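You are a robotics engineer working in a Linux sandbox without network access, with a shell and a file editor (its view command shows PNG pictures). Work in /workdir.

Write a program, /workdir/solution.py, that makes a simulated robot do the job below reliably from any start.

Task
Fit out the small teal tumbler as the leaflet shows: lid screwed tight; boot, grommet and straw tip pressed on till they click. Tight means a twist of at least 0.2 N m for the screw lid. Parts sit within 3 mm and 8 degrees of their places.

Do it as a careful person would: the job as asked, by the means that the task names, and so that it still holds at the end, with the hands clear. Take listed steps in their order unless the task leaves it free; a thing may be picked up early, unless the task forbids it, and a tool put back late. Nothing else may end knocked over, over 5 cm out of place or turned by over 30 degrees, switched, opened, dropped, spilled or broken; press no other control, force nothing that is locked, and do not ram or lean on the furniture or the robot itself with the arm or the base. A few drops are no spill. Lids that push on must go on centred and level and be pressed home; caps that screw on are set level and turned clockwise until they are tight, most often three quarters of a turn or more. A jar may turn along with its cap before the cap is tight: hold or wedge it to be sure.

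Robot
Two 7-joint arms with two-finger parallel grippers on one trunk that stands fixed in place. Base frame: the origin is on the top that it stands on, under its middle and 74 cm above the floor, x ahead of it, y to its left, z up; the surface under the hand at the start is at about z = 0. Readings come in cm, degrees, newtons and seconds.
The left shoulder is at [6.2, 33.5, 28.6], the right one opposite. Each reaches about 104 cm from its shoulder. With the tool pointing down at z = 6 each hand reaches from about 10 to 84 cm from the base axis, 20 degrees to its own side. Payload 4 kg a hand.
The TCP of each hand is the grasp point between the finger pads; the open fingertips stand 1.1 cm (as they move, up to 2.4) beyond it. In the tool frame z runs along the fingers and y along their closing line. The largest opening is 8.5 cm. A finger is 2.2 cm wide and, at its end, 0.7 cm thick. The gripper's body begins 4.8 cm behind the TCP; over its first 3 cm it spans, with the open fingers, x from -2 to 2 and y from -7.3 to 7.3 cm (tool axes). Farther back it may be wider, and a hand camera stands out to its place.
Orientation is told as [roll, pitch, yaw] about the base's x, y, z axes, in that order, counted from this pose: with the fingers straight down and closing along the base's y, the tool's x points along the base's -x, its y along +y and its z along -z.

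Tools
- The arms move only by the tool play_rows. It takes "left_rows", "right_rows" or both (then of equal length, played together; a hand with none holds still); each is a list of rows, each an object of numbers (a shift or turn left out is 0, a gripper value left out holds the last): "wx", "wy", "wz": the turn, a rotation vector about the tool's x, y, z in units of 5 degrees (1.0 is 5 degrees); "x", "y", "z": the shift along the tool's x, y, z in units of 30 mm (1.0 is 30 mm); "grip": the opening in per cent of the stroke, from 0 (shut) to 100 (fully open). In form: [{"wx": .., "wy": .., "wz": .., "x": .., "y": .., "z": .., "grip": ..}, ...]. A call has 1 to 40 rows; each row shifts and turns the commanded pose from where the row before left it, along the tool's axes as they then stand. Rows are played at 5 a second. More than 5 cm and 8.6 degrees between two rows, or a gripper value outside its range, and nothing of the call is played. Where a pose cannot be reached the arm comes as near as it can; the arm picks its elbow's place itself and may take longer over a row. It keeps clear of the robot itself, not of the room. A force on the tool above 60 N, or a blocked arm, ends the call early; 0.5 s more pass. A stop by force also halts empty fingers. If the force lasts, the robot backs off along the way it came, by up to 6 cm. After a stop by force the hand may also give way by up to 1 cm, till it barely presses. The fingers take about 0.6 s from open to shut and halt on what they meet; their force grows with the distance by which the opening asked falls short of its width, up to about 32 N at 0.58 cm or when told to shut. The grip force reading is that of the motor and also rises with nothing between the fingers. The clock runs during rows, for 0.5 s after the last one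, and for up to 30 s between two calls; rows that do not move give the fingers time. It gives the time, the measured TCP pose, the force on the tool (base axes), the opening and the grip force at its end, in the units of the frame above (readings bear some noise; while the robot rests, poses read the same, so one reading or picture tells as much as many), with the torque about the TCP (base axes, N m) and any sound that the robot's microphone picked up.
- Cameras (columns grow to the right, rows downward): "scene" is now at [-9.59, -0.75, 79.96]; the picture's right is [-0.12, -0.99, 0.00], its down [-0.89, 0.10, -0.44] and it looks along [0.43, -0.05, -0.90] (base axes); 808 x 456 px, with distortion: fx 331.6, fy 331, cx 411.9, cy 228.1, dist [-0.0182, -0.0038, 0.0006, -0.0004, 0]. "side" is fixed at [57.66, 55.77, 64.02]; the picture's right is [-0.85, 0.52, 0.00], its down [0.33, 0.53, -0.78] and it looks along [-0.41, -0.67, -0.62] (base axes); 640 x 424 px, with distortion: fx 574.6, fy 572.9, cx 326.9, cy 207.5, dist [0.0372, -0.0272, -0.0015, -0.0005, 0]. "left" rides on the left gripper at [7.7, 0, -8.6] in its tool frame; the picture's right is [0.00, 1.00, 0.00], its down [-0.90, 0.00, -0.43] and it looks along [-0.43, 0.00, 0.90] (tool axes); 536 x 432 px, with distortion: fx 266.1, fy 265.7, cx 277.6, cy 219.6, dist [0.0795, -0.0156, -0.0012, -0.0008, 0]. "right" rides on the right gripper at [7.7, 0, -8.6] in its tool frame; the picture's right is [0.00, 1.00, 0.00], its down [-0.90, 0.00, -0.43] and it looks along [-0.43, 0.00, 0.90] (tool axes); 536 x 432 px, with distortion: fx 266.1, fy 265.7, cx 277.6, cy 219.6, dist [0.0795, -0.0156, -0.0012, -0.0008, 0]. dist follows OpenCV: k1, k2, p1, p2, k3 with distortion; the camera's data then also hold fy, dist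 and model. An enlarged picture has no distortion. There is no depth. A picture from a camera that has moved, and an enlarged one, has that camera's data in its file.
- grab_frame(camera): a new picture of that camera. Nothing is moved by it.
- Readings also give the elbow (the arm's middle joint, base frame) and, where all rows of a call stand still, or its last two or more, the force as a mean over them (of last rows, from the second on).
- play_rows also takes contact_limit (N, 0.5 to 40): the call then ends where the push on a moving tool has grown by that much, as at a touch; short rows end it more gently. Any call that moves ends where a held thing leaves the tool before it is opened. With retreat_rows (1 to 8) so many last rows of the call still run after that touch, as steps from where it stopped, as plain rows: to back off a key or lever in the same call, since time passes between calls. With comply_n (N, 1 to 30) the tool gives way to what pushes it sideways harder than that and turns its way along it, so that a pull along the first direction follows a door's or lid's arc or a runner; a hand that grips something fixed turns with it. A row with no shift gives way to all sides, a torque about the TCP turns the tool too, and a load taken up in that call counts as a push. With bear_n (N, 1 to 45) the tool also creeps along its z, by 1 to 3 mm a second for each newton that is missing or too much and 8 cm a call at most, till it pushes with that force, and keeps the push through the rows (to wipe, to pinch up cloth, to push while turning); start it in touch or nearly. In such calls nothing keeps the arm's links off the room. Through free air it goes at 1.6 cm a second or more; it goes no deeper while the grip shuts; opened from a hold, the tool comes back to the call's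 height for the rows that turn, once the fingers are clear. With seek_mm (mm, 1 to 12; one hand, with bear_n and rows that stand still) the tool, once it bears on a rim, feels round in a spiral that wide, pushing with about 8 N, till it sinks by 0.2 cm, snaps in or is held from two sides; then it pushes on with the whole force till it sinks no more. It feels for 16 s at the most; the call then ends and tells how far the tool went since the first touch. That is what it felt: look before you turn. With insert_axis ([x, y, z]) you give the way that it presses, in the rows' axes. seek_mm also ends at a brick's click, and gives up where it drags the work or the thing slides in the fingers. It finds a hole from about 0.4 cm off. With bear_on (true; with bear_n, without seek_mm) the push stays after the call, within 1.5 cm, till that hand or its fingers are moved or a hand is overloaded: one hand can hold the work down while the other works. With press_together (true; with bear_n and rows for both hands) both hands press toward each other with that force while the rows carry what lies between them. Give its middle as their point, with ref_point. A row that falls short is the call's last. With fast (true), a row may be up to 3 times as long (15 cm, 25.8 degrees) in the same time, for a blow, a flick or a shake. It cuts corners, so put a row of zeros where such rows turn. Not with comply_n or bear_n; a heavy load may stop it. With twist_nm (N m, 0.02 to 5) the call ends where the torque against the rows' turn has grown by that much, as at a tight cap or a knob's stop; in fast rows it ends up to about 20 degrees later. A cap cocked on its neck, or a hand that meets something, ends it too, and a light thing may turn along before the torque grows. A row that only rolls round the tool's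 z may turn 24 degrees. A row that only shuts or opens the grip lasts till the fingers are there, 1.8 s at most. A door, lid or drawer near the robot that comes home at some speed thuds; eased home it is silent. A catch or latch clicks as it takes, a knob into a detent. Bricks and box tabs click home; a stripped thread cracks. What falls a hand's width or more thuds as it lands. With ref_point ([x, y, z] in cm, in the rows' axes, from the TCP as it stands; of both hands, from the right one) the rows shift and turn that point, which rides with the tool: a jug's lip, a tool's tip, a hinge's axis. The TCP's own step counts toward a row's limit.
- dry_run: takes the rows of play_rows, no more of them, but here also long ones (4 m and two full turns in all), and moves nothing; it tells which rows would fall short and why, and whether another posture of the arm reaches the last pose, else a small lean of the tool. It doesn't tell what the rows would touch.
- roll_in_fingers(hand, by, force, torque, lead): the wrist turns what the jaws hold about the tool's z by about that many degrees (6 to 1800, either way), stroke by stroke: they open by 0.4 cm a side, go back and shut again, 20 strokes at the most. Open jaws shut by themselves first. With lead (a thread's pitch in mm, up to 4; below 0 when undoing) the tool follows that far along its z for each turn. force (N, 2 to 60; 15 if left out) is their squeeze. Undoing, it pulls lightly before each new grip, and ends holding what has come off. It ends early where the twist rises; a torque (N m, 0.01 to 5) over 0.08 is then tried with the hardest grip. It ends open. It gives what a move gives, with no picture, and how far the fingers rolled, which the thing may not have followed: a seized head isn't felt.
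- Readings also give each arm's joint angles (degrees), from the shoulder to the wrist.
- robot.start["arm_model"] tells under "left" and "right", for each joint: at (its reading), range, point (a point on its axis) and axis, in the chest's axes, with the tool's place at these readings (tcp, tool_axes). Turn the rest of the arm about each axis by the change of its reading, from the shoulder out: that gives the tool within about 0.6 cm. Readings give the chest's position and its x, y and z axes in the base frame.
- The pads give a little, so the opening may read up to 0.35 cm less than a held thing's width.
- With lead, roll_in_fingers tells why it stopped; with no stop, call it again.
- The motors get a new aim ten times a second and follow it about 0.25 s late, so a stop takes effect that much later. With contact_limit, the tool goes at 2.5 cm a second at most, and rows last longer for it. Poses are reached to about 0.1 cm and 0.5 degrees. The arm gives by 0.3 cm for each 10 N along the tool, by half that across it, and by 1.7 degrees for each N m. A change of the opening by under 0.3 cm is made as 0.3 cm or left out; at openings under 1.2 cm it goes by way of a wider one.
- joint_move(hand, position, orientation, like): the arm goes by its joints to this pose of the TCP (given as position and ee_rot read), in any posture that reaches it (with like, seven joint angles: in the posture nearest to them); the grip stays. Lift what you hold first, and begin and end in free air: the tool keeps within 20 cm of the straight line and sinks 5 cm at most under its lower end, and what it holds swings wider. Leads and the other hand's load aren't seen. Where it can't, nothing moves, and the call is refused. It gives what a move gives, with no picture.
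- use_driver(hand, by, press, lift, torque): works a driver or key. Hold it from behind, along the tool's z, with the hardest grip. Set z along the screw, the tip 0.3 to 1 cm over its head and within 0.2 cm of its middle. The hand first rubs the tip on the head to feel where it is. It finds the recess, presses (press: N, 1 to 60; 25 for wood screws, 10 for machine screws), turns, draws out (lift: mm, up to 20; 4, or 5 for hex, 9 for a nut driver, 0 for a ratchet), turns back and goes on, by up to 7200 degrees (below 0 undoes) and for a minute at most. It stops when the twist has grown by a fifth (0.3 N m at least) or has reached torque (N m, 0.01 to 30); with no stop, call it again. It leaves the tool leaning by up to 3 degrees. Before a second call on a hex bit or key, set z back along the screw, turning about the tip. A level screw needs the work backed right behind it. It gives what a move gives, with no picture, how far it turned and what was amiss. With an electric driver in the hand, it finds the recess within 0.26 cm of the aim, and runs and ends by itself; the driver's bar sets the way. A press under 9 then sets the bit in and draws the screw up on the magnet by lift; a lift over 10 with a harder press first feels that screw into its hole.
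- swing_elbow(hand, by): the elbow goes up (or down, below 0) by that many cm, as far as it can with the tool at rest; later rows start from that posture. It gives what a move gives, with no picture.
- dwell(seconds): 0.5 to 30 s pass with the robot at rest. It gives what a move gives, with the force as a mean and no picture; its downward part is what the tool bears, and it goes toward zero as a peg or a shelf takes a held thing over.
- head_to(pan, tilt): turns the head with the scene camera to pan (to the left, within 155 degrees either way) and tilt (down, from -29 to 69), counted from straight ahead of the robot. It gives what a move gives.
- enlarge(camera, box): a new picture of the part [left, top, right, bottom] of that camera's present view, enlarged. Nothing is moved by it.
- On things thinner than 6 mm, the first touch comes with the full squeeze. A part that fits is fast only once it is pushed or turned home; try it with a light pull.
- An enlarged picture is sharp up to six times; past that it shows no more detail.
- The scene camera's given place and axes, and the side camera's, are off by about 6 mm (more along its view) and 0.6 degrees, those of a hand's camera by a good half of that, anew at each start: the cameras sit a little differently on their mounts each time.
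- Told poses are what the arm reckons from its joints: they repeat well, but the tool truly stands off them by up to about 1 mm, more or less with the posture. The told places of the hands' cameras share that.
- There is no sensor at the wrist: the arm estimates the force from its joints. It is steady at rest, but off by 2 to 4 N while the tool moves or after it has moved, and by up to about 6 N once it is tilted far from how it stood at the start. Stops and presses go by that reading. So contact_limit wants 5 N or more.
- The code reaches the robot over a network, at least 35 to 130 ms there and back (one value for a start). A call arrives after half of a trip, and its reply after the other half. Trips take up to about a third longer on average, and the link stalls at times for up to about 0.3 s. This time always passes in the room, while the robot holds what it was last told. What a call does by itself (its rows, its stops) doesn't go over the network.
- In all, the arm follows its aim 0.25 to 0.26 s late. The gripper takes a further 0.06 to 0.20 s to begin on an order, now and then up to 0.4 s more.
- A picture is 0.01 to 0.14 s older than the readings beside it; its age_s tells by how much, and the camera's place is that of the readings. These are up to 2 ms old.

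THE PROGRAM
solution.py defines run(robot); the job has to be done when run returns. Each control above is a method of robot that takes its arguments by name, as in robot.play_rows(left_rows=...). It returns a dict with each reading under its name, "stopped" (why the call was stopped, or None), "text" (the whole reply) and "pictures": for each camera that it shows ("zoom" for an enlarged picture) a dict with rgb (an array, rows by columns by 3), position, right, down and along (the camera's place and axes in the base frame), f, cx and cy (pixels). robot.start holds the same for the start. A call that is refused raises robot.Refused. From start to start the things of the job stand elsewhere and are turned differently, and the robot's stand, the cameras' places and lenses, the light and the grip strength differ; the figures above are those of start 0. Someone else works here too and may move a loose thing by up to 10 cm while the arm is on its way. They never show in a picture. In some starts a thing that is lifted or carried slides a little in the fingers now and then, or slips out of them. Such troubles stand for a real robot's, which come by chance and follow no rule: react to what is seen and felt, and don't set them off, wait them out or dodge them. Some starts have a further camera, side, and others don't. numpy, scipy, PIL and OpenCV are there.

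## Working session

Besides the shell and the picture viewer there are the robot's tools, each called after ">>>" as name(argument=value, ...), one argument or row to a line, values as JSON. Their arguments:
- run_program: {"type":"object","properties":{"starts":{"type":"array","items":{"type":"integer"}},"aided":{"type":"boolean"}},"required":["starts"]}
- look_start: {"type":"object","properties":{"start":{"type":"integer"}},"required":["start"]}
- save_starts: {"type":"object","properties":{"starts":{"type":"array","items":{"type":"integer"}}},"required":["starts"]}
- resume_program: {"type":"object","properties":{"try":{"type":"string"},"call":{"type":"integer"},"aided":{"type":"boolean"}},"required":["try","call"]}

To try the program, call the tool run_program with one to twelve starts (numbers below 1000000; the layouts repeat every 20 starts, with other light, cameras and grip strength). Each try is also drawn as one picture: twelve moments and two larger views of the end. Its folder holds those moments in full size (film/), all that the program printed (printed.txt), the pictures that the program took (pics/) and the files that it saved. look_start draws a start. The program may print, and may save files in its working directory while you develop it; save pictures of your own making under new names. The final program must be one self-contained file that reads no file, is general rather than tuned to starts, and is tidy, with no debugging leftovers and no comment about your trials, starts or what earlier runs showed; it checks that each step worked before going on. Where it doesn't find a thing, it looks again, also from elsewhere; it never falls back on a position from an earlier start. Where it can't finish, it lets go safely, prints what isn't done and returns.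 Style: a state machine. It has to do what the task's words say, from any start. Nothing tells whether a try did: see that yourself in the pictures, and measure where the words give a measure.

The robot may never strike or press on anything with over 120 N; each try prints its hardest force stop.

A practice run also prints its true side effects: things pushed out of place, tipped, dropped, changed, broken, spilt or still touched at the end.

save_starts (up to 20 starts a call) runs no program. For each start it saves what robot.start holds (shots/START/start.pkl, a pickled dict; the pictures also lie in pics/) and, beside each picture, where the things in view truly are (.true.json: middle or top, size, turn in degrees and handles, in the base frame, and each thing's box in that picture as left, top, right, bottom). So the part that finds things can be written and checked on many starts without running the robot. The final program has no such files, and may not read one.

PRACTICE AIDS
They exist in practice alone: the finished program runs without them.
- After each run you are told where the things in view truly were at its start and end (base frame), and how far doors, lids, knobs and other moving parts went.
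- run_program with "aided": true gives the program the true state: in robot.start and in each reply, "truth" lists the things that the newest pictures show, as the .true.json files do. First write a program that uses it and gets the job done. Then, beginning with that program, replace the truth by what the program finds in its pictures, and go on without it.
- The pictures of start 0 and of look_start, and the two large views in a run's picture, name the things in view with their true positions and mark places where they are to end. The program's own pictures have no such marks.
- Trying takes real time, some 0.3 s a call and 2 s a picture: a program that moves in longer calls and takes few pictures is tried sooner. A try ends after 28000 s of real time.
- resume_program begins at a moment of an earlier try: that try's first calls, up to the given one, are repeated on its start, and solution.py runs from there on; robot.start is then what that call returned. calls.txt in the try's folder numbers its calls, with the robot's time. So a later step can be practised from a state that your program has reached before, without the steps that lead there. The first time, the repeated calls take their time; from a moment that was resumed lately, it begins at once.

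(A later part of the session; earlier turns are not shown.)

```bash
cd /workdir; cat src/70_job.py
```

```text
# --------------------------------------------------------------------------- the job

State = enum.Enum('State', 'PREPARE SURVEY SEARCH NEXT INSPECT SWEEP PICK HAND_OVER LINE_UP '
                           'INSERT PRESS STRAIGHTEN RUN_DOWN TIGHTEN CHECK STRIP LAY_DOWN RECOVER FINISH GIVE_UP END')
HEAD_PANS = (0, 0, 12, -12)
SEARCH_SPOTS = [(x, y, 0) for x in (18, 38) for y in (-32, -16, 0, 16, 32)]       # y from between the boards
PATIENCE = 12               # troubles with one part before the job is given up
LID_START = 0.45            # how far above its place the lid sits on the thread's start
PECKS = [(0, 0), (.14, 0), (-.14, 0), (0, .14), (0, -.14)]      # tried in turn where a part catches
TWISTS = (0.3, 0.45)        # N m, with a margin over the 0.2 that the lid needs


class Job:
    """The state machine. Each state is a method that returns the next state."""

    def __init__(self, robot):
        self.link, self.room = Link(robot), Room()
        self.arms = [Arm(self.link, side, self.room) for side in SIDES]
        self.arms[0].other, self.arms[1].other = self.arms[::-1]
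        self.state = State.PREPARE
        self.scene_error = np.eye(4)        # how the scene camera truly sits
        self.part = self.room.parts[0]      # the part in work ...
        self.arm = self.arms[0]             # ... and the arm that works on it
        self.place = np.eye(4)              # where the lined-up part is to go
        self.entry = 0.                     # how far above that it enters, and ...
        self.mouth = np.zeros(2)            # ... how far aside
        self.catches = self.pinches = 0
        self.stripping = False              # do parts have to come off, as the straw stands on its head?
        self.unsure = False                 # has one look shown a fault that a second has to confirm?
        self.clicks = 0                     # clicks heard before this part came near its place
        self.tight = False
        self.troubles = 0
        self.doubts = []

    def run(self):
        while self.state is not State.END:
            for arm in self.arms:
                arm.whim = min(self.troubles, 4.)
            try:
                self.state = getattr(self, self.state.name.lower())()
            except (Trouble, ValueError) as trouble:
                self.complain(trouble)
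                self.state = State.RECOVER
            if self.troubles > PATIENCE and self.state not in (State.FINISH, State.END):
                self.state = State.GIVE_UP
        left = [part.name for part in self.room.parts if not part.fitted]
        print('Not done: ' + ', '.join(left) if left else 'The tumbler is fitted out.')

    def complain(self, trouble):
        print(f'{self.part.name}: {trouble}')
        self.troubles += 1

    # ---- getting to know the table

    def prepare(self):
        for arm in self.arms:
            arm.rest()
        for arm in self.arms:
            arm.calibrate()
        return State.SURVEY

    def survey(self):
        """Finds what is missing with the scene camera."""
        room = self.room
        for arm in self.arms:
            arm.rest()
        self.link.call('head_to', pan=HEAD_PANS[self.troubles % len(HEAD_PANS)], tilt=64)
        scene = Camera(self.link, 'scene')
        scene.error = self.scene_error
        whole = scene.look(scene.first_place, [(10, 55, 0), (10, -55, 0), (80, 0, 32)], 6.)
        known = room.fixtures_stand(whole)
        if not known:
            room.find_boards(whole)
        boards = sorted(room.boards, key=lambda board: -board.pose[1, 3])
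        close = [arm.look(around(board.middle(), 15.)) for arm, board in zip(self.arms, boards)]
        if not known:
            for board, view in zip(boards, close):
                room.measure_board(board, view)
            room.complete(whole)
        scene.error = self.scene_error = inv(scene.first_place) @ whole.camera
        half = np.array([(10, 21, 2), (29, -9, 2), (29, 51, 2), (43, 21, 19)])
        views = [scene.look(scene.first_place, half * (1, sign, 1), 6.) for sign in SIDES.values()]
        boot = room.named['boot']
        if room.fitted() and not room.find_cup(views):
            if room.stack() != [boot]:
                raise Trouble('the tumbler is not seen standing')
            boot.fitted = False
        if room.stack() == [boot]:
            boot.fitted = self.boot_is_ready(slack=1.5)
        taken = room.stack() + [arm.part for arm in self.arms] + [part for part in room.mistakes if part.pose is None]
        room.survey(views, close, [part for part in room.parts if part not in taken])
        return State.NEXT

    def lost(self):
        """The parts that have to be found now: the one in work, and tall ones that an arm might hit."""
        held = [arm.part for arm in self.arms]
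        return [part for part in self.room.parts
                if part.pose is None and part not in held and (part is self.part or part.top > 10)]

    def search(self):
        """Looks for a lost part from above, all over the table, with the hand cameras."""
        room, part = self.room, self.lost()[0]
        spots = list(SEARCH_SPOTS + room.middle() * (0, 1, 0)) + [part.foot] * part.foot.any().item()
        for spot in sorted(spots, key=lambda spot: norm(spot - part.foot)):
            arm = self.look_down(spot, (21., 25., 30.))
            fit = room.look_for(part, arm.look(around(spot, 14.)))
            if fit and fit.merit > 0.45:
                room.note(part, room.settled(part, fit))
                return State.NEXT
        room.mistakes.clear()
        if part is self.part:
            self.suspect_on_cup()
        raise Trouble(f'the {part.name} is nowhere to be seen')

    def suspect_on_cup(self):
        """Has the part in work looked for on the tumbler, where it may have dropped."""
        if self.room.fitted():
            self.place, self.entry = socket(self.room, self.part)
            self.part.pose, self.room.placed = self.place.copy(), self.part

    def look_down(self, point, heights, part=None):
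        arm, joints, tool = plan_look(self.room, self.arms, point, heights, part)
        arm.other.rest()
        arm.travel(joints, tool)
        arm.grip(STROKE)
        return arm

    def next(self):
        left = [part for part in self.room.parts if not part.fitted]
        if not left:
            return State.FINISH
        if left[0] is not self.part:
            self.part, self.doubts = left[0], []
            self.troubles = self.catches = self.pinches = 0
        laden = [arm for arm in self.arms if arm.part]
        if laden:
            self.arm = laden[0]
            return State.LINE_UP if self.arm.part is self.part and not self.stripping else State.LAY_DOWN
        if self.stripping:
            return State.STRIP
        if self.room.placed:
            return State.CHECK
        return State.SEARCH if self.lost() else State.INSPECT

    def inspect(self):
        """Measures from above how the part lies."""
        room, part = self.room, self.part
        middle = part.middle()
        self.arm = arm = self.look_down(np.r_[middle[:2], part.heights(part.pose).max()], (7.5, 11., 16.), part)
        wide = arm.look(around(middle, part.radius + 7))
        room.review(wide, middle, [part])
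        for reach in (2. + part.radius / 2, 13.):
            fit = room.look_for(part, wide, (middle, reach), count=8)
            if fit and fit.merit > 0.3 and part.radius < 2.5:
                spot = part.middle(fit.pose)
                fit = room.look_for(part, arm.look(around(spot, 3.), 6.), (spot, 2.), count=10)
            if fit and fit.merit > 0.42:
                break
        else:
            room.mistakes.setdefault(part, []).append(middle)
            part.pose = None
            raise Trouble('it is not where it was seen')
        room.note(part, room.settled(part, fit))
        part.mark(part.pose)
        if norm(part.middle() - middle) > 3:
            self.complain('it lies elsewhere')
            return State.INSPECT
        if part.name == 'boot' and self.boot_is_ready():
            part.pose, part.fitted = upright(part.pose, 0.), True
            return State.NEXT
        return State.PICK

    def boot_is_ready(self, slack=0.5):
        """Does the boot stand on the table, with room to work all round?"""
        boot = self.room.named['boot']
        x, y, z = spot = boot.pose[:3, 3]
        if between(boot.pose[:3, 2], UP) > 5 or abs(z) > 0.5:
            return False
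        here, best = self.room.crowding(np.array([spot, socket(self.room, boot)[0][:3, 3]]), 3., [boot])
        return 15 < x < 42 and abs(y) < 31 and here < best + slack

    # ---- taking a part

    def pick(self):
        room, part = self.room, self.part
        way = plan_pick(room, self.arms, part, self.doubts)
        if way is None:
            self.complain('no hand can take it where it lies')
            return State.CHECK if room.placed else State.SWEEP
        self.doubts.append(way)
        self.arm = arm = way.arm
        arm.other.rest()
        arm.grip(way.grasp.opening)
        arm.travel(way.joints, way.start)
        view = arm.look(around(carry(way.pose, part.hull), 1.))
        for slack in [at_rest(way.pose, .3)] * (not room.placed) + [(.3, .3, .3, 3., 3., 3.)]:
            fit = refit(part, way.pose, [view], slack, room.screens([part]), 2000, 0.3)
            if fit.merit > 0.4:
                break
        else:
            raise Trouble('it has moved')
        tool = fit.pose @ way.grip
        part.pose = fit.pose
        arm.move(tool @ shift(z=-norm(way.start[:3, 3] - tool[:3, 3])))
        arm.move(tool, step=0.5, contact_limit=7)
        arm.take(part, way.grasp, inv(arm.pose) @ fit.pose)
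        lift = (self.entry + 3) * UP if room.placed else self.way_out(arm)
        part.pose = room.placed = None
        arm.move(shift(*lift) @ arm.aim, step=0.5, contact_limit=15)
        if not arm.holds():
            raise Trouble('it slipped out of the fingers')
        return State.NEXT if way.fits or self.stripping else State.HAND_OVER

    def sweep(self):
        """Pushes the part to a freer place with shut fingertips."""
        arm, joints, (above, behind, _, end, _) = plan_sweep(self.room, self.arms, self.part)
        arm.other.rest()
        arm.grip(0)
        arm.travel(joints, above)
        if not arm.feel(behind, 0.3):
            arm.feel(end, 0.4)
            self.part.pose = shift(*(arm.pose - behind)[:2, 3]) @ self.part.pose
            self.part.mark(self.part.pose)
        arm.glide(shift(z=3.) @ arm.aim)
        return State.INSPECT

    def way_out(self, arm):
        """The lift that keeps the part and the hand farthest from their neighbours."""
        lifts = np.concatenate([[4 * UP], spin(np.tile([1.5, 4.], (8, 1)), np.arange(8) * np.pi / 4)])
        if arm.part.in_holder():
            return lifts[0]
        steps = shift(*np.moveaxis(lifts[:, None] * np.array([.3, .6, 1.])[:, None], -1, 0))
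        gaps = gap_to_solids(place_balls(steps @ arm.pose, arm.tool_balls()), self.room.solids([arm.part]))
        return lifts[np.argmax(np.minimum(gaps, 1.).mean(1) + 0.1 * (lifts[:, 0] ** 2 + lifts[:, 1] ** 2 == 0))]

    def hand_over(self):
        """The other hand takes the part by its top."""
        giver, taker, part = self.arm, self.arm.other, self.part
        giver.see_hold(giver.look(giver.load_points()))
        plan = plan_meeting(self.room, giver, 5.)
        if plan is None:
            return State.LAY_DOWN
        giver.travel(plan.joints[giver], plan.poses[giver])
        taker.grip(plan.way.grasp.opening)
        taker.travel(plan.joints[taker], plan.poses[taker])
        if not giver.holds():
            raise Trouble('it slipped out of the fingers')
        giver.see_hold(taker.look(giver.load_points()), (.25, .25, .25))
        pose = giver.pose @ giver.hold @ plan.way.flip
        taker.move(pose @ plan.way.grip @ shift(z=-3))
        taker.move(pose @ plan.way.grip, step=0.5, contact_limit=8)
        taker.take(part, plan.way.grasp, inv(taker.pose) @ pose)
        self.arm = taker
        giver.let_go()
        giver.back_off(6)
        return State.LINE_UP

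    # ---- putting it on

    def line_up(self):
        """Brings the part over its place, and corrects for what the camera shows."""
        room, arm, part = self.room, self.arm, self.part
        arm.other.rest()
        self.place, self.entry = socket(room, part)
        hover, joints, cost = plan_place(room, arm, part, arm.grasp, arm.hold, self.place, self.entry)
        if not np.isfinite(cost) or between(arm.hold[:3, 2], -UP) > 40:
            return State.HAND_OVER
        self.place = self.place @ turn('z', azimuth((hover @ arm.hold)[:3, 0]))
        self.clicks = self.link.clicks
        arm.travel(joints, hover)
        self.mouth = np.zeros(2)
        for first, gap in ((True, HOVER), (False, HOVER if part.name in ('lid', 'daisy') else 1.2)):    # these hide more
            arm.move(self.tool_over(self.entry + gap))
            if not arm.holds():
                raise Trouble('it slipped out of the fingers')
            mouth = around(self.place[:3, 3] + (self.entry - 0.5) * UP, 3.8)
            whole = first or part.top < 5
            view = arm.look(np.r_[mouth, arm.load_points()] if whole else mouth, 5.)
            if whole:
                arm.see_hold(view)
            if room.fitted():
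                self.see_place(view, arm.load(), 0.6 if first else 0.15)
        return State.INSERT

    def tool_over(self, height):
        """The tool's pose that holds the part level at that height over its place."""
        hold = self.arm.hold
        aside = self.mouth * np.clip(height - self.entry + 2, 0, 1)
        return shift(*aside, height) @ self.place @ inv(levelled(hold, hold[:3, 3], 1.5))

    def see_cup(self, view, screens, slack):
        """Corrects the tumbler's place by a hand camera's view."""
        self.room.move_cup(self.room.cup_shift(view, screens, slack))
        self.place[:2, 3] = self.room.named['boot'].pose[:2, 3]

    def see_lean(self, view, parts, screens):
        """Measures how the straw, with the tip if that is among the parts, leans. Tells whether it is there."""
        axes = shift(*self.room.named['grommet'].middle())
        fit = Fit(figures(parts), np.eye(4), [view], axes,
                  (.02, .02, .01, 3., 3., 0.), screens + self.room.screens(parts)).search().polish()
        for part in parts if fit.score > 0.5 else ():
            part.pose = fit.pose @ part.pose
        return fit.score > 0.3 or fit.shown < 0.2

    def see_place(self, view, screens, slack):
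        self.see_cup(view, screens, slack)
        straw = self.room.named['straw']
        if straw.fitted:
            if not self.see_lean(view, [straw], screens):
                raise Trouble('the straw is not where it was')
            self.mouth = carry(straw.pose, straw.top * UP[None])[0, :2] - self.place[:2, 3]

    def height(self):
        """How far the held part is above its place."""
        return (self.arm.pose @ self.arm.hold)[2, 3] - self.place[2, 3]

    def clicked(self):
        return self.link.clicks > self.clicks

    def insert(self):
        """Lowers the part till it bears, and presses a push fit home."""
        arm, part = self.arm, self.part
        first_touch = LID_START if part.name == 'lid' else 0.5 if part.click is not None else 0.
        peck = shift(*arm.aim[:2, :2] @ PECKS[self.catches % len(PECKS)])
        aside = peck @ arm.poise(peck @ self.tool_over(self.entry + 0.4 + part.slant / 20), arm.hold[:3, 3])
        if part.slant:
            self.hook_over(aside)
        for height, step in ((self.entry - 1., 0.2), (first_touch + 0.7, 0.5), (-0.5, 0.2)):
            if not 0 <= height < 0.6 and height < self.height() and arm.feel(aside @ self.tool_over(height), step):
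                break
        if not arm.holds():
            raise Trouble('it slipped out of the fingers')
        if self.height() < first_touch + 0.35 and part.click is not None:
            self.push(arm, 27.)
        if not self.clicked() and self.height() > (first_touch + 0.35 if part.click is None else 0.3):
            self.catches += 1
            self.complain('it catches on the way in')
            arm.glide(aside @ self.tool_over(self.entry + 2), step=1.)
            return State.LINE_UP if self.catches % len(PECKS) else State.LAY_DOWN
        part.pose = shift(*self.mouth * (part.name == 'tip'), first_touch * (not self.clicked())) @ self.place
        self.room.placed = part if part.name != 'boot' else None
        arm.let_go(30.)
        arm.glide(shift(z=max(4., self.entry + 2) if part.top < 10 else 4.) @ arm.aim, step=1.)
        self.troubles += not self.room.placed
        return State.CHECK if self.room.placed else State.INSPECT

    def hook_over(self, aside):
        """Brings a ring down over the neck with one side low, so that it cannot catch on the rim."""
        for height, ahead in ((0.8, 0.25), (0.05, 0.25), (0., -0.12), (-0.55, -0.12)):
            tool = aside @ self.tool_over(self.entry + height)
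            ring = frame((tool @ self.arm.hold)[:3, 3], UP, tool[:3, 0])
            if self.arm.feel(ring @ shift(ahead) @ turn('y', self.part.slant) @ inv(ring) @ tool, 0.25):
                return

    def push(self, arm, most):
        """Presses down in small steps till the click comes."""
        for _ in range(24):
            if self.clicked() or arm.reading('force')[2] > most:
                break
            arm.glide(shift(z=-0.12) @ arm.aim)

    def press(self):
        """Presses a push fit home with the fingertips on its top."""
        part = self.part
        opening = max(0., 2 * part.click - PAD_THICKNESS)
        tools = shift(*part.pose[:3, 3]) @ shift(z=part.top + fingertip(opening)) @ turn('z', SPINS) @ HANG
        runs = shift(z=[2., -1.]) @ tools[:, None]
        solids = self.room.solids(self.room.stack())
        arm, index, joints = best_arm(self.arms, runs, 0 * SPINS, solids, 'press it', travel=1 / 50)
        self.arm = arm
        arm.other.rest()
        arm.grip(opening)
        arm.travel(joints, runs[index, 0])
        arm.glide(runs[index, 1], step=0.2, contact_limit=6)
        self.push(arm, 36.)
        home = arm.pose[2, 3] < self.place[2, 3] + part.top + fingertip(opening) + 0.2
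        arm.move(runs[index, 0])
        if not self.clicked():
            self.stripping = home and part.name == 'tip'
            raise Trouble('it does not click')
        part.pose = shift(*part.pose[:2, 3], self.place[2, 3])
        return State.CHECK

    def check(self):
        """Looks whether the part sits as it should."""
        room, part = self.room, self.part
        top = max(part.heights(part.pose).max(), self.place[2, 3] + self.entry)
        self.arm = arm = self.look_down(np.r_[part.pose[:2, 3], top], (5., 8., 12.), part)
        view = arm.look(around(np.r_[part.pose[:2, 3], top - 2], 7. if part.name == 'handle' else 4.5))
        self.see_cup(view, part.figure(), 0.4)
        stem = {'straw': [part], 'tip': [room.named['straw'], part]}.get(part.name)
        if stem:
            self.see_lean(view, stem, [])
        if part.name in ('straw', 'daisy'):
            self.see_handle()
        if not (self.clicked() and part.click is not None):
            pose = room.look_on_cup(part, view)
            fault = 'it is not seen in its place' if pose is None else self.fault(pose)
            self.unsure = bool(fault) and not self.unsure
            if fault:
                self.complain(fault)
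            if self.unsure:
                return State.CHECK
            part.pose = pose
            if pose is None:
                room.placed = None
                return State.SURVEY
            if fault:
                return State.PICK
        if part.click is not None and not self.clicked():
            return State.PRESS
        if part.name == 'lid' and not self.tight:
            return State.RUN_DOWN if part.pose[2, 3] > self.place[2, 3] + 0.2 else State.TIGHTEN
        part.pose = shift(z=self.place[2, 3] - part.pose[2, 3]) @ part.pose
        if not stem:
            part.pose = upright(shift(*self.place[:3, 3] - part.pose[:3, 3]) @ part.pose, self.place[2, 3])
        elif self.pinches < 3 and between(stem[0].pose[:3, 2], UP) > (2.2 if self.pinches or part is stem[0] else 0):
            return State.STRAIGHTEN
        part.fitted, room.placed = True, None
        return State.NEXT

    def fault(self, pose):
        """What is wrong, if anything, with the part sitting on the tumbler in that pose."""
        part, offset = self.part, pose[:3, 3] - self.place[:3, 3]
        home = self.tight if part.name == 'lid' else part.click is None
        play = {'straw': 2., 'daisy': 0.45, 'tip': 0.7}.get(part.name, 0.28)      # the straw may still lean
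        if between(pose[:3, 2], UP) > 7.5:
            return 'it sits askew'
        if offset[2] > (min(play, 0.45) if home else 0.8):
            return 'it sits too high'
        if norm(offset[:2]) > play:
            return 'it sits off centre'
        if part.name == 'daisy' and abs(wrap(azimuth((inv(self.room.named['handle'].pose) @ pose)[:3, 0]), 60)) > 5:
            return 'no petal points along the handle'
        return None

    def straighten(self):
        """Stands the straw upright by two pinches, crosswise and centred on the tumbler's axis."""
        room, part = self.room, self.part
        self.pinches += 1
        height = (17.9 if part.name == 'tip' else 15.6) + fingertip(1.)
        tools = shift(*self.place[:2, 3], height) @ turn('z', SPINS) @ HANG
        runs = tools[:, None] @ np.array([shift(z=-5.), np.eye(4), turn('z', 90)])
        solids = room.solids(room.stack())
        arm, index, joints = best_arm(self.arms, runs, 0 * SPINS, solids, 'stand the straw upright', travel=1 / 50)
        self.arm = arm
        arm.other.rest()
        arm.grip(4.)
        arm.travel(joints, runs[index, 0])
        seen = []
        for tool in runs[index, 1:]:
            arm.move(shift(z=0.6) @ tool, step=1.)
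            self.see_cup(arm.look(around(room.named['grommet'].middle(), 4.)), part.figure(), 0.15)
            seen.append(complex(*self.place[:2, 3]))
        axis = (seen[1] + 1j * seen[0]) / (1 + 1j)      # the camera's error has turned with the hand
        for tool in runs[index, :0:-1]:
            tool[:2, 3] = axis.real, axis.imag
            arm.poise(tool, 1.5 * UP)
            arm.grip(0)
            arm.grip(4.)
        arm.back_off(5)
        for piece in (room.named['straw'], part):
            piece.pose = shift(*self.place[:2, 3], self.place[2, 3] + piece.seat - part.seat)
        return State.CHECK

    # ---- the lid

    def run_down(self):
        """Screws the lid down; the tumbler turns along at the end."""
        for _ in range(2):
            self.turn_lid(STROKE_ANGLE)
        self.see_handle()
        return State.TIGHTEN

    def turn_lid(self, sweep):
        """Turns the lid clockwise in one stroke of the wrist, bearing on it."""
        lid = self.part
        arm, joints, start = plan_turn(self.room, self.arms, sweep)
        self.arm = arm
        arm.other.rest()
        arm.grip(lid.grasps[0].opening)
        arm.travel(joints, start)
        self.onto_lid(arm)
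        arm.take(lid, lid.grasps[0], inv(arm.pose) @ lid.pose)
        arm.play([{'wz': 2.}] * int(sweep / 10), bear_n=8)
        arm.aim = arm.pose
        lid.pose = shift(z=max(-LID_START / 2, self.place[2, 3] - lid.pose[2, 3])) @ lid.pose
        arm.let_go()
        arm.back_off(3.5)

    def onto_lid(self, arm):
        """Looks at the lid from just above it and comes down round it."""
        lid = self.part
        fit = refit(lid, lid.pose, [arm.look(around(lid.middle(), 4.))], (.4, .4, .05, .5, .5, 0.), tries=2000)
        if fit.merit < 0.35:
            raise Trouble('the tumbler is not where it was')
        self.room.move_cup(shift(*fit.step[:2]))
        goal = arm.aim @ shift(z=3.5)
        goal[:2, 3] = lid.pose[:2, 3]
        arm.move(goal @ shift(z=-2.5))
        arm.move(goal, step=0.5, contact_limit=7)

    def see_handle(self):
        """Finds where the handle points, as it may have turned."""
        room, handle = self.room, self.room.named['handle']
        top = max(part.heights(part.pose).max() for part in room.stack())
        for _ in range(3):
            arm = self.look_down(np.r_[handle.pose[:2, 3], top], (5., 8., 12.), handle)
            view = arm.look(around(handle.pose[:3, 3] - 2 * UP, 7.5))
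            aside = room.cup_shift(view, self.part.figure(), 0.4)
            pose = aim_bow(handle, aside @ handle.pose, view, room.screens([handle]))
            if pose is not None:
                handle.pose = shift(*handle.pose[:3, 3]) @ turn('z', azimuth(pose[:3, 0]))
                return
            handle.pose = handle.pose @ turn('z', 120)
        raise Trouble('the handle is not in sight')

    def tighten(self):
        """One hand steadies the tumbler while the other twists the lid tight."""
        room, lid, sweep = self.room, self.part, 48.
        plan = plan_tightening(room, self.arms, sweep)
        if plan is None:
            self.complain('the handle is in the way of a steadying hand')
            self.turn_lid(70.)
            self.see_handle()
            return State.TIGHTEN
        holder, turner = plan.holder, plan.holder.other
        turner.rest()
        holder.grip(7.8)
        holder.travel(plan.clasp_joints, plan.clasp[0])
        turner.grip(lid.grasps[0].opening)
        turner.travel(plan.twist_joints, plan.twist[0])
        before = lid.pose[:3, 3]
        self.onto_lid(turner)
        clasp = shift(*lid.pose[:3, 3] - before) @ plan.clasp
        holder.move(clasp[0])
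        holder.move(clasp[-1], step=0.5, contact_limit=8)
        if abs(holder.grip(0) - 5.7) > 0.5:
            raise Trouble('the steadying hand missed the tumbler')
        start = turner.aim
        for _ in range(12):
            turner.take(lid, lid.grasps[0], inv(turner.pose) @ lid.pose)
            self.tight = bool(turner.play([{'wz': 0.4}] * int(sweep / 2 - 6), twist_nm=TWISTS[0])['stopped'])
            if self.tight:
                turner.play([{'wz': 0.4}] * 6, twist_nm=TWISTS[1])
            turner.aim = turner.pose
            turner.let_go()
            if self.tight:
                break
            turner.move(start)
        holder.grip(7.8)
        holder.back_off(7)
        turner.back_off(4)
        turner.rest()
        holder.rest()
        if not self.tight:
            raise Trouble('it does not get tight')
        lid.pose = shift(*lid.pose[:2, 3], self.place[2, 3])
        return State.CHECK

    # ---- when something has gone wrong

    def strip(self):
        """Takes the topmost part off again: the tip clicks on one end of the straw only."""
        self.part = part = self.room.placed = self.room.stack()[-1]
        part.fitted = False
        self.place, self.entry = socket(self.room, part)
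        if part.name == 'straw':
            part.pose, self.stripping = part.pose @ part.flip, False
        return State.PICK

    def lay_down(self):
        self.troubles += 1
        self.put_down(self.arm)
        return State.NEXT

    def put_down(self, arm):
        """Puts the held part down at a free place."""
        arm.other.rest()
        joints, (above, down) = plan_lay(self.room, arm)
        arm.travel(joints, above)
        arm.feel(down, 0.25)
        arm.part.pose = arm.pose @ arm.hold
        arm.part.mark(arm.part.pose)
        arm.let_go()
        arm.back_off(5)

    def recover(self):
        """Frees the hands, so that the table can be looked at afresh."""
        room = self.room
        for arm in self.arms:
            arm.aim = arm.pose
            if arm.part and not room.placed and not arm.squeeze():
                arm.part.pose = None
                arm.part.mark(arm.pose @ arm.hold)
                if room.fitted() and norm(arm.part.foot[:2] - room.named['boot'].pose[:2, 3]) < 2.5:
                    self.suspect_on_cup()
            if room.placed or not (arm.part and arm.holds()):
                arm.part = None
                arm.grip(max(arm.opening + 1.8, 3.))
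        for arm in sorted(self.arms, key=lambda arm: arm.part is not None):
            arm.retreat()
        return State.SURVEY if all(arm.camera for arm in self.arms) else State.PREPARE

    def give_up(self):
        """Puts down whatever the hands hold."""
        for arm in self.arms * 3:
            with contextlib.suppress(Trouble):
                self.recover()
                if arm.part:
                    self.put_down(arm)
        return State.FINISH

    def finish(self):
        for arm in self.arms * 2:
            with contextlib.suppress(Trouble):
                arm.rest()
        return State.END


def run(robot):
    Job(robot).run()
```

```bash
cd /workdir; cat src/42_things.py src/44_find.py
```

```text
# --------------------------------------------------------------------------- the things of the job

BOARD_TOP = 1.8


class Thing:
    """Something to look for, in a frame whose z points up when it stands as it should.

    colour is that of the first body. rests lists the ways it may lie, as (tilt, roll). It looks the
    same after a turn of period degrees about z; None means that it is round."""

    def __init__(self, name, colour, bodies, solids, rests=((0, 0),), period=None, stand=None):
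        self.name, self.colour, self.bodies, self.shell = name, colour, bodies, solids
        self.rests, self.period = rests, period
        self.stand = stand              # its height when it sits in its holder on a board
        self.hull = np.concatenate([body.outline(eye, 0.3)[:, :3] for body in bodies for eye in 99 * np.eye(3)])
        self.centre = (self.hull.min(0) + self.hull.max(0)) / 2
        self.radius = norm(self.hull - self.centre, axis=1).max()
        self.skin = bodies[0].skin(self.radius / 12 if colour == 'dark' else min(self.radius / 6, 0.4))
        self.pose = None

    def middle(self, pose=None):
        return carry(self.pose if pose is None else pose, self.centre[None])[0]

    def heights(self, pose):
        return carry(pose, self.hull)[:, 2]

    def solids(self):
        return moved(self.shell, self.pose)

    def figure(self):
        return moved(self.bodies, self.pose)

    def attitudes(self, rests, step=14.):
        """Its orientations in those rests, turned every way about the vertical."""
        for tilt, roll in rests:
            sweep = 360 * abs(np.sin(np.radians(tilt))) if self.period is None else 360
            span = self.period if self.period and tilt % 180 == 0 else 360
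            for heading in np.linspace(0, span, max(1, round(sweep * span / 360 / step)), endpoint=False):
                yield turn('z', heading) @ turn('y', tilt) @ turn('z', roll)


def figures(things):
    return [body for thing in things for body in thing.figure()]


class Grasp:
    """Ways to take a part across its axis.

    The fingertips go reach cm past the axis point at the given height, or past a point that lies ahead
    of it along the pads, or aside from it along the closing line. The tool comes down the axis, or leans
    by one of the tilts about its closing line. With the tilts among fits, it can put the part in its place."""

    def __init__(self, width, height, reach, tilts, fits=(), spins=range(0, 360, 15), ahead=0., aside=0.,
                 margin=1.6, cost=0.):
        self.width, self.opening, self.by_wall = width, min(width + margin, STROKE), aside > 0
        choices = spins, sorted({sign * tilt for tilt in tilts for sign in (1, -1)}), sorted({-ahead, 0., ahead})
        spin_angle, tilt, ahead = (values.ravel() for values in np.meshgrid(*choices))
        self.tools = (turn('z', spin_angle) @ shift(0, aside, height) @ turn('y', tilt) @ HANG
                      @ shift(ahead, 0, reach - fingertip(width)))
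        self.fits = np.isin(np.abs(tilt), fits)
        self.costs = cost + self.fits * (tilt / 25) ** 2 + 3 * np.abs(ahead)


class Part(Thing):
    """A thing that goes onto the tumbler, with its origin at the height seat."""

    def __init__(self, *description, seat, grasps, click=None, slant=0., reversible=False, soft=False, **more):
        super().__init__(*description, **more)
        self.seat, self.grasps = seat, grasps
        self.click = click              # for a push fit: the radius at which to press on its top
        self.slant = slant              # at which it is hooked over the neck
        self.reversible = reversible    # may it go on either way up?
        self.soft = soft                # does it squash in the grip?
        self.top = self.hull[:, 2].max()
        self.flip = shift(z=self.top) @ turn('x', 180)
        self.foot = np.zeros(3)         # the point of the table under its lower end, when last known
        self.fitted = False
        self.balls = np.concatenate([cover(solid) for solid in self.shell])

    def mark(self, pose):
        self.foot = pose[:3, 3] * (1, 1, 0)

    def core(self, pose):
        """The middle of its main body."""
        return (pose @ self.shell[0].pose)[:3, 3]

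    def ways_up(self):
        """The changes of its frame that leave it looking the same and fit to go on."""
        return [np.eye(4)] + [self.flip] * self.reversible

    def in_holder(self):
        level = self.stand and abs(self.pose[2, 2]) > 0.98
        return bool(level) and abs(self.middle()[2] - self.centre[2] - self.stand) < 0.4


def cover(solid):
    """Balls that roughly fill a cylinder."""
    radius, half = solid.half
    size = min(radius, half)
    ring = spin(np.tile([radius - size, 0.], (10, 1)), np.arange(10) * np.pi / 5)[:10 if radius > half else 1]
    levels = np.linspace(size - half, half - size, int((half - size) / size * 1.5) + 1 + (half > size))
    centres = carry(solid.pose, np.concatenate([ring + level * UP for level in levels]))
    return np.column_stack([centres, np.full(len(centres), size)])


def lying(*tilts):
    return [(tilt, 0) for tilt in tilts]


def make_parts():
    """The parts in the leaflet's order."""
    across_ring = (-30, -15, 0, 15, 30, 150, 165, 180, 195, 210)
    across_petals = range(0, 360, 60)
    petal = Lathe((0, .09), (.47, .09), (.62, .24), (.62, .86), (.47, 1.01), (0, 1.01))
    petals = [petal.moved(turn('z', angle) @ shift(1.32)) for angle in across_petals]
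    return [
        Part('boot', 'purple',
             [Lathe((0, 0), (3.15, 0), (3.27, .12), (3.27, 2.55), (3.07, 2.55), (2.95, 2.43), (2.95, .4), (0, .4))],
             [rod(3.25, 0, 2.6)], rests=lying(0, 180, 25, 90), seat=0., soft=True,
             grasps=[Grasp(6.4, 1.5, .6, (0, 20, 180), fits=(0, 20)), Grasp(6.4, 1.3, .6, (90,), cost=1)]),
        Part('tumbler', 'teal',
             [Lathe((0, 0), (2.7, 0), (2.9, .2), (2.9, 10.6), (0, 10.6)),
              Lathe((2.25, 10.6), (2.56, 10.6), (2.56, 12.58), (2.44, 12.7), (2.25, 12.7))],
             [rod(2.88, 0, 10.7), rod(2.58, 10.7, 12.7)], rests=lying(90, 0, 180), seat=.4, click=2.2,
             grasps=[Grasp(5.15, 11.7, .8, (0,), fits=(0,), margin=2.2), Grasp(5.7, 1.2, .8, (180,), margin=2.)]
             + [Grasp(5.7, height, reach, (70, 90, 110), cost=abs(height - 6) / 2 + (1 - reach))
                for height in (3, 4.5, 6, 7.5) for reach in (1., .5)]),
        Part('handle', 'purple',
             [Lathe((2.74, 0), (3.12, 0), (3.12, .68), (2.64, .68), (2.64, .1))]
             + tube(.39, (3.1, 0, .34), (4.8, 0, .34), (5.47, 0, -.3), (5.47, 0, -4.15), (4.69, 0, -5.75)),
             [rod(3.12, 0, .65), rod(.4, -5.9, .7, 5.4), rod(.7, -.05, .7, 4.1)],
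             rests=[(180, 0), (-37, 0), (90, 60), (90, -60)], period=360, stand=8.6, seat=11.1, slant=8.,
             grasps=[Grasp(6.2, .33, .65, (0, 20, 40, 160, 180), fits=(0, 20), spins=across_ring, margin=1.5),
                     Grasp(6.2, .33, .15, range(0, 181, 15), margin=1.3, cost=1),
                     Grasp(.7, .33, .15, (0, 20, 40, 140, 160, 180), aside=2.8, cost=4)]),
        Part('seal', 'white',
             [Lathe((1.79, 0), (2., 0), (2.15, .15), (2.15, .62), (2.59, .62), (2.59, .85), (1.79, .85))],
             [rod(2.58, 0, .85)], rests=lying(0, 180, 25, 155), stand=2.52, seat=12.5,
             grasps=[Grasp(1.1, .6, .22, (0, 15, 30), fits=(0, 15), aside=2., margin=1.4),
                     Grasp(1.1, .45, .25, (150, 165, 180), aside=2., margin=1.4)]),
        Part('lid', 'purple',
             [Lathe((2.62, 0), (2.98, 0), (2.98, 1.78), (2.86, 1.9), (.81, 1.9), (.71, 1.8), (.71, 1.5), (2.62, 1.5))],
             [rod(2.95, 0, 1.9)], rests=lying(0, 30, 180, 150, 90), seat=11.9,
             grasps=[Grasp(5.85, 1.1, .5, (0, 15, 30, 60, 90, 120, 150, 180), fits=(0, 15, 30)),
                     Grasp(5.85, 1.3, .2, (0, 15, 30), fits=(0, 15, 30), cost=1)]),
        Part('grommet', 'white',
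             [Lathe((.43, 0), (.54, 0), (.64, .1), (.64, .61), (1.1, .61), (1.1, 1.43), (1., 1.53), (.63, 1.53),
                    (.43, 1.33))],
             [rod(1.08, .6, 1.53), rod(.63, 0, .6)], rests=lying(0, 51, 180, 90, 130), stand=1.2, seat=13.2,
             click=.85, soft=True,
             grasps=[Grasp(2.1, 1.1, .3, (0, 15), fits=(0, 15), ahead=.45, margin=1.4),
                     Grasp(2.1, 1.1, .1, (0, 15, 30), fits=(0, 15, 30), ahead=.45, margin=1.2, cost=.7),
                     Grasp(1.25, .3, .25, (150, 165, 180), ahead=.4, margin=1.4),
                     Grasp(2.1, 1.05, .35, range(45, 181, 15), ahead=.55, margin=1.2, cost=1)]),
        Part('straw', 'pink',
             [Lathe((.29, 0), (.33, 0), (.4, .07), (.4, 17.73), (.33, 17.8), (.29, 17.8))],
             [rod(.4, 0, 17.8)], rests=lying(90, 78), stand=.2, seat=1.2,
             grasps=[Grasp(.8, 16.3, .9, (0,), fits=(0,), margin=1.8), Grasp(.8, 1.5, .9, (180,), margin=1.8)]
             + [Grasp(.8, height, .25, (70, 90, 110), cost=abs(height - 11) / 6)
                for height in (1.3, 3, 5, 8, 11, 13, 16.5)]),
        Part('daisy', 'white',
             petals + [Lathe((.57, 0), (.84, 0), (.9, .06), (.9, 1.04), (.84, 1.1), (.57, 1.1), (.45, .98), (.45, .12))],
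             [rod(1.85, 0, 1.1)], rests=[(0, 0), (25, 0), (25, 30), (50, 30), (90, 30)], period=60, stand=2.6, seat=14.7,
             reversible=True, soft=True,
             grasps=[Grasp(3.5, .55, .6, (0, 20), fits=(0, 20), spins=across_petals),
                     Grasp(3.5, .55, .35, (0, 20, 45, 90), fits=(0, 20), spins=across_petals, cost=.7),
                     Grasp(3.5, .55, .2, (20, 35, 50), fits=(20, 35), spins=across_petals, ahead=.6, cost=2)]),
        Part('tip', 'yellow',
             [Lathe((.42, 0), (.65, 0), (.65, 1.), (.52, 2.62), (.27, 2.62), (.27, 1.), (.42, 1.))],
             [rod(.65, 0, 2.62)], rests=lying(0, 90, 180), stand=2.6, seat=18., click=0., soft=True,
             grasps=[Grasp(1.27, 1.3, .5, (0, 20), fits=(0, 20)),
                     Grasp(1.2, 1.8, .25, (0,), fits=(0,), cost=1),
                     Grasp(1.3, .1, .45, (90,)), Grasp(1.3, .5, .3, (120, 135, 160, 180)),
                     Grasp(1.25, 1.2, .3, range(45, 136, 15), ahead=.6, margin=1.2, cost=2)]),
    ]


def make_fixtures():
    """The things that stay where they are: two boards, the handle's post and the leaflet."""
    boards = [Thing('board', 'dark', [Block(width / 2, 11., BOARD_TOP / 2).moved(shift(z=BOARD_TOP / 2))],
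                    [Solid(shift(z=BOARD_TOP / 2), (width / 2, 11., BOARD_TOP / 2))], period=180)
              for width in (19., 18.)]
    post = Thing('post', 'wood', [drum(2.9, 0, 6.8), drum(2.3, 6.8, 7.3)], [rod(2.9, 0, 7.3)])
    sheet = turn('y', 32.) @ shift(z=15.5)
    leaflet = Thing('leaflet', 'white', [Block(14.85, 21., .1).moved(sheet @ shift(z=.8) @ turn('y', -90))],
                    [Solid(sheet @ shift(5.), (5., 21., 15.5))], period=360)
    return boards, post, leaflet


# --------------------------------------------------------------------------- finding

def slide(view, thing, poses, allowed):
    """Slides the thing's outline, in each of the poses, over the view.

    allowed(points, pose) tells where its middle may be. Yields scores with the best poses."""
    likeness = view.likeness(thing.colour)
    size = thing.radius * view.scale(view.at_height(view.size / 2, BOARD_TOP))
    blur = np.clip(0.06 * size, 1.5, 7.)
    stride, border = int(blur + 0.5), int(1.6 * size) + 1
    layers = np.concatenate([np.maximum(0, 1 - view.edge_distance / (3 * blur)), likeness[None]], dtype=np.float32)
    layers = np.pad(layers, ((0, 0), (border, border), (border, border)))
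    strides = np.array([1, layers.shape[2]])
    likely = (cv2.blur(likeness, (border, border)) > 0.02) & (view.edge_distance.min(0) < 0.8 * size)
    pixels = stride * np.argwhere(likely[::stride, ::stride])[:, ::-1]
    cells = (pixels // (0.15 * view.focal)) @ [1, 1000]
    sample = thing.skin[::len(thing.skin) // 60 + 1]

    def gather(anchors, offsets, layer):
        offsets = np.clip(np.round(offsets), -border, border).astype(int) + border
        return layers.ravel()[(anchors @ strides)[:, None] + offsets @ strides + layer * layers[0].size]

    for pose in poses:
        centre = thing.middle(pose)
        spots = view.at_height(pixels, centre[2])
        free = allowed(spots, pose)
        for cell in np.unique(cells[free]):
            here = np.flatnonzero(free & (cells == cell))
            middle = spots[here].mean(0)
            placed = shift(*middle - centre) @ pose
            bodies, origin = moved(thing.bodies, placed), view.project(middle)
            _, outline, across, weight = view.outline(bodies, thing.radius / 5)
            some = slice(None, None, len(outline) // 50 + 1)
            edges = gather(pixels[here], outline[some] - origin, sector(across[some]))
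            skin = carry(placed, sample)
            tint = gather(pixels[here], view.project(skin[in_sight(skin, view.eye, bodies)]) - origin, BINS)
            score = edges @ weight[some] / weight[some].sum() * (0.4 + 0.6 * tint.sum(1) / max(tint.shape[1], 1))
            yield score.max(), shift(*spots[here[np.argmax(score)]] - centre) @ pose


def colouring(view, thing, pose, screens):
    """The share of the thing's visible surface that has its colour."""
    skin = carry(pose, thing.skin)
    skin = skin[view.shows(skin, moved(thing.bodies, pose) + screens)]
    return view.lookup(view.likeness(thing.colour), view.project(skin)).sum() / max(len(skin), 1)


def refit(thing, pose, views, slack, screens=(), tries=1000, enough=0.6):
    """Fits a thing near the pose, with slack in the base's axes.

    The fit's merit tells how well it matches; it is lower unless enough of the thing shows."""
    axes = shift(*thing.middle(pose))
    fit = Fit(thing.bodies, pose, views, axes, slack, screens).search(tries).polish()
    tint = np.mean([colouring(view, thing, fit.pose, fit.screens) for view in views])
    fit.merit = fit.score * (0.5 + 0.5 * tint) * min(1., fit.shown / enough)
    return fit


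def find(thing, views, poses, allowed, slacks, screens=(), count=4):
    """The best few fits of a thing in the views, best first."""
    guesses = [(score, pose, view) for view in views for score, pose in slide(view, thing, poses, allowed)]
    kept = []
    for _, pose, view in sorted(guesses, key=lambda guess: -guess[0]):
        if len(kept) < count and not any(alike(thing, pose, other) for other, _ in kept):
            kept.append((pose, view))
    fits = [refit(thing, pose, [view], slack, screens) for pose, view in kept for slack in slacks]
    return sorted(fits, key=worth, reverse=True)


def worth(fit):
    """Ranks the fits: a good one that explains many edges comes first."""
    return fit.merit * fit.support ** 0.5


def allot(choices):
    """From each list of (part, fit) one at most, so that they explain most and no two claim the same place."""
    def apart(chosen):
        cores = [part.core(fit.pose)[:2] for part, fit in chosen]
        return all(norm(a - b) > 2.5 for a, b in itertools.combinations(cores, 2))

    ways = ([choice for choice in way if choice] for way in itertools.product(*(c + [None] for c in choices)))
    return max(filter(apart, ways), key=lambda chosen: sum(worth(fit) for _, fit in chosen))


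def aim_bow(handle, pose, view, screens):
    """The handle's pose, turned about its ring to where the view shows its bow; None if it shows none."""
    bow, screens = handle.bodies[1:], screens + moved(handle.bodies[:1], pose)
    skin, purple = np.concatenate([body.skin(0.3) for body in bow]), view.likeness('purple')

    def tint(turned):
        points = carry(turned, skin)
        points = points[view.shows(points, screens + moved(bow, turned))]
        return view.lookup(purple, view.project(points)).sum() / (len(points) + 15)

    poses = sorted(pose @ turn('z', np.arange(0., 360., 6.)), key=tint)[-14:]
    fits = [Fit(bow, turned, [view], pose, (.03, .03, .03, .5, .5, 3.), screens).search(200).polish()
            for turned in poses]
    best = max(fits, key=lambda fit: fit.score * tint(fit.pose) * min(fit.shown, 0.5))
    return best.pose if best.score * tint(best.pose) > 0.2 and best.shown > 0.2 else None


def with_bow(part, fit):
    """The fit; for the handle, one with the bow where the view shows it."""
    pose = aim_bow(part, fit.pose, fit.views[0], fit.screens) if part.name == 'handle' else None
    return fit if pose is None else refit(part, pose, fit.views, (.1, .1, .1, 1., 1., 1.), fit.screens)


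def alike(thing, a, b):
    apart = thing.middle(a) - thing.middle(b)
    close = norm(apart) < max(1.5, thing.radius / 2) and abs(apart[2]) < 1.2
    turned = thing.period and abs(wrap(azimuth((inv(a) @ b)[:3, 0]), thing.period)) > 35
    return close and between(a[:3, 2], b[:3, 2]) < 22 and not turned
```

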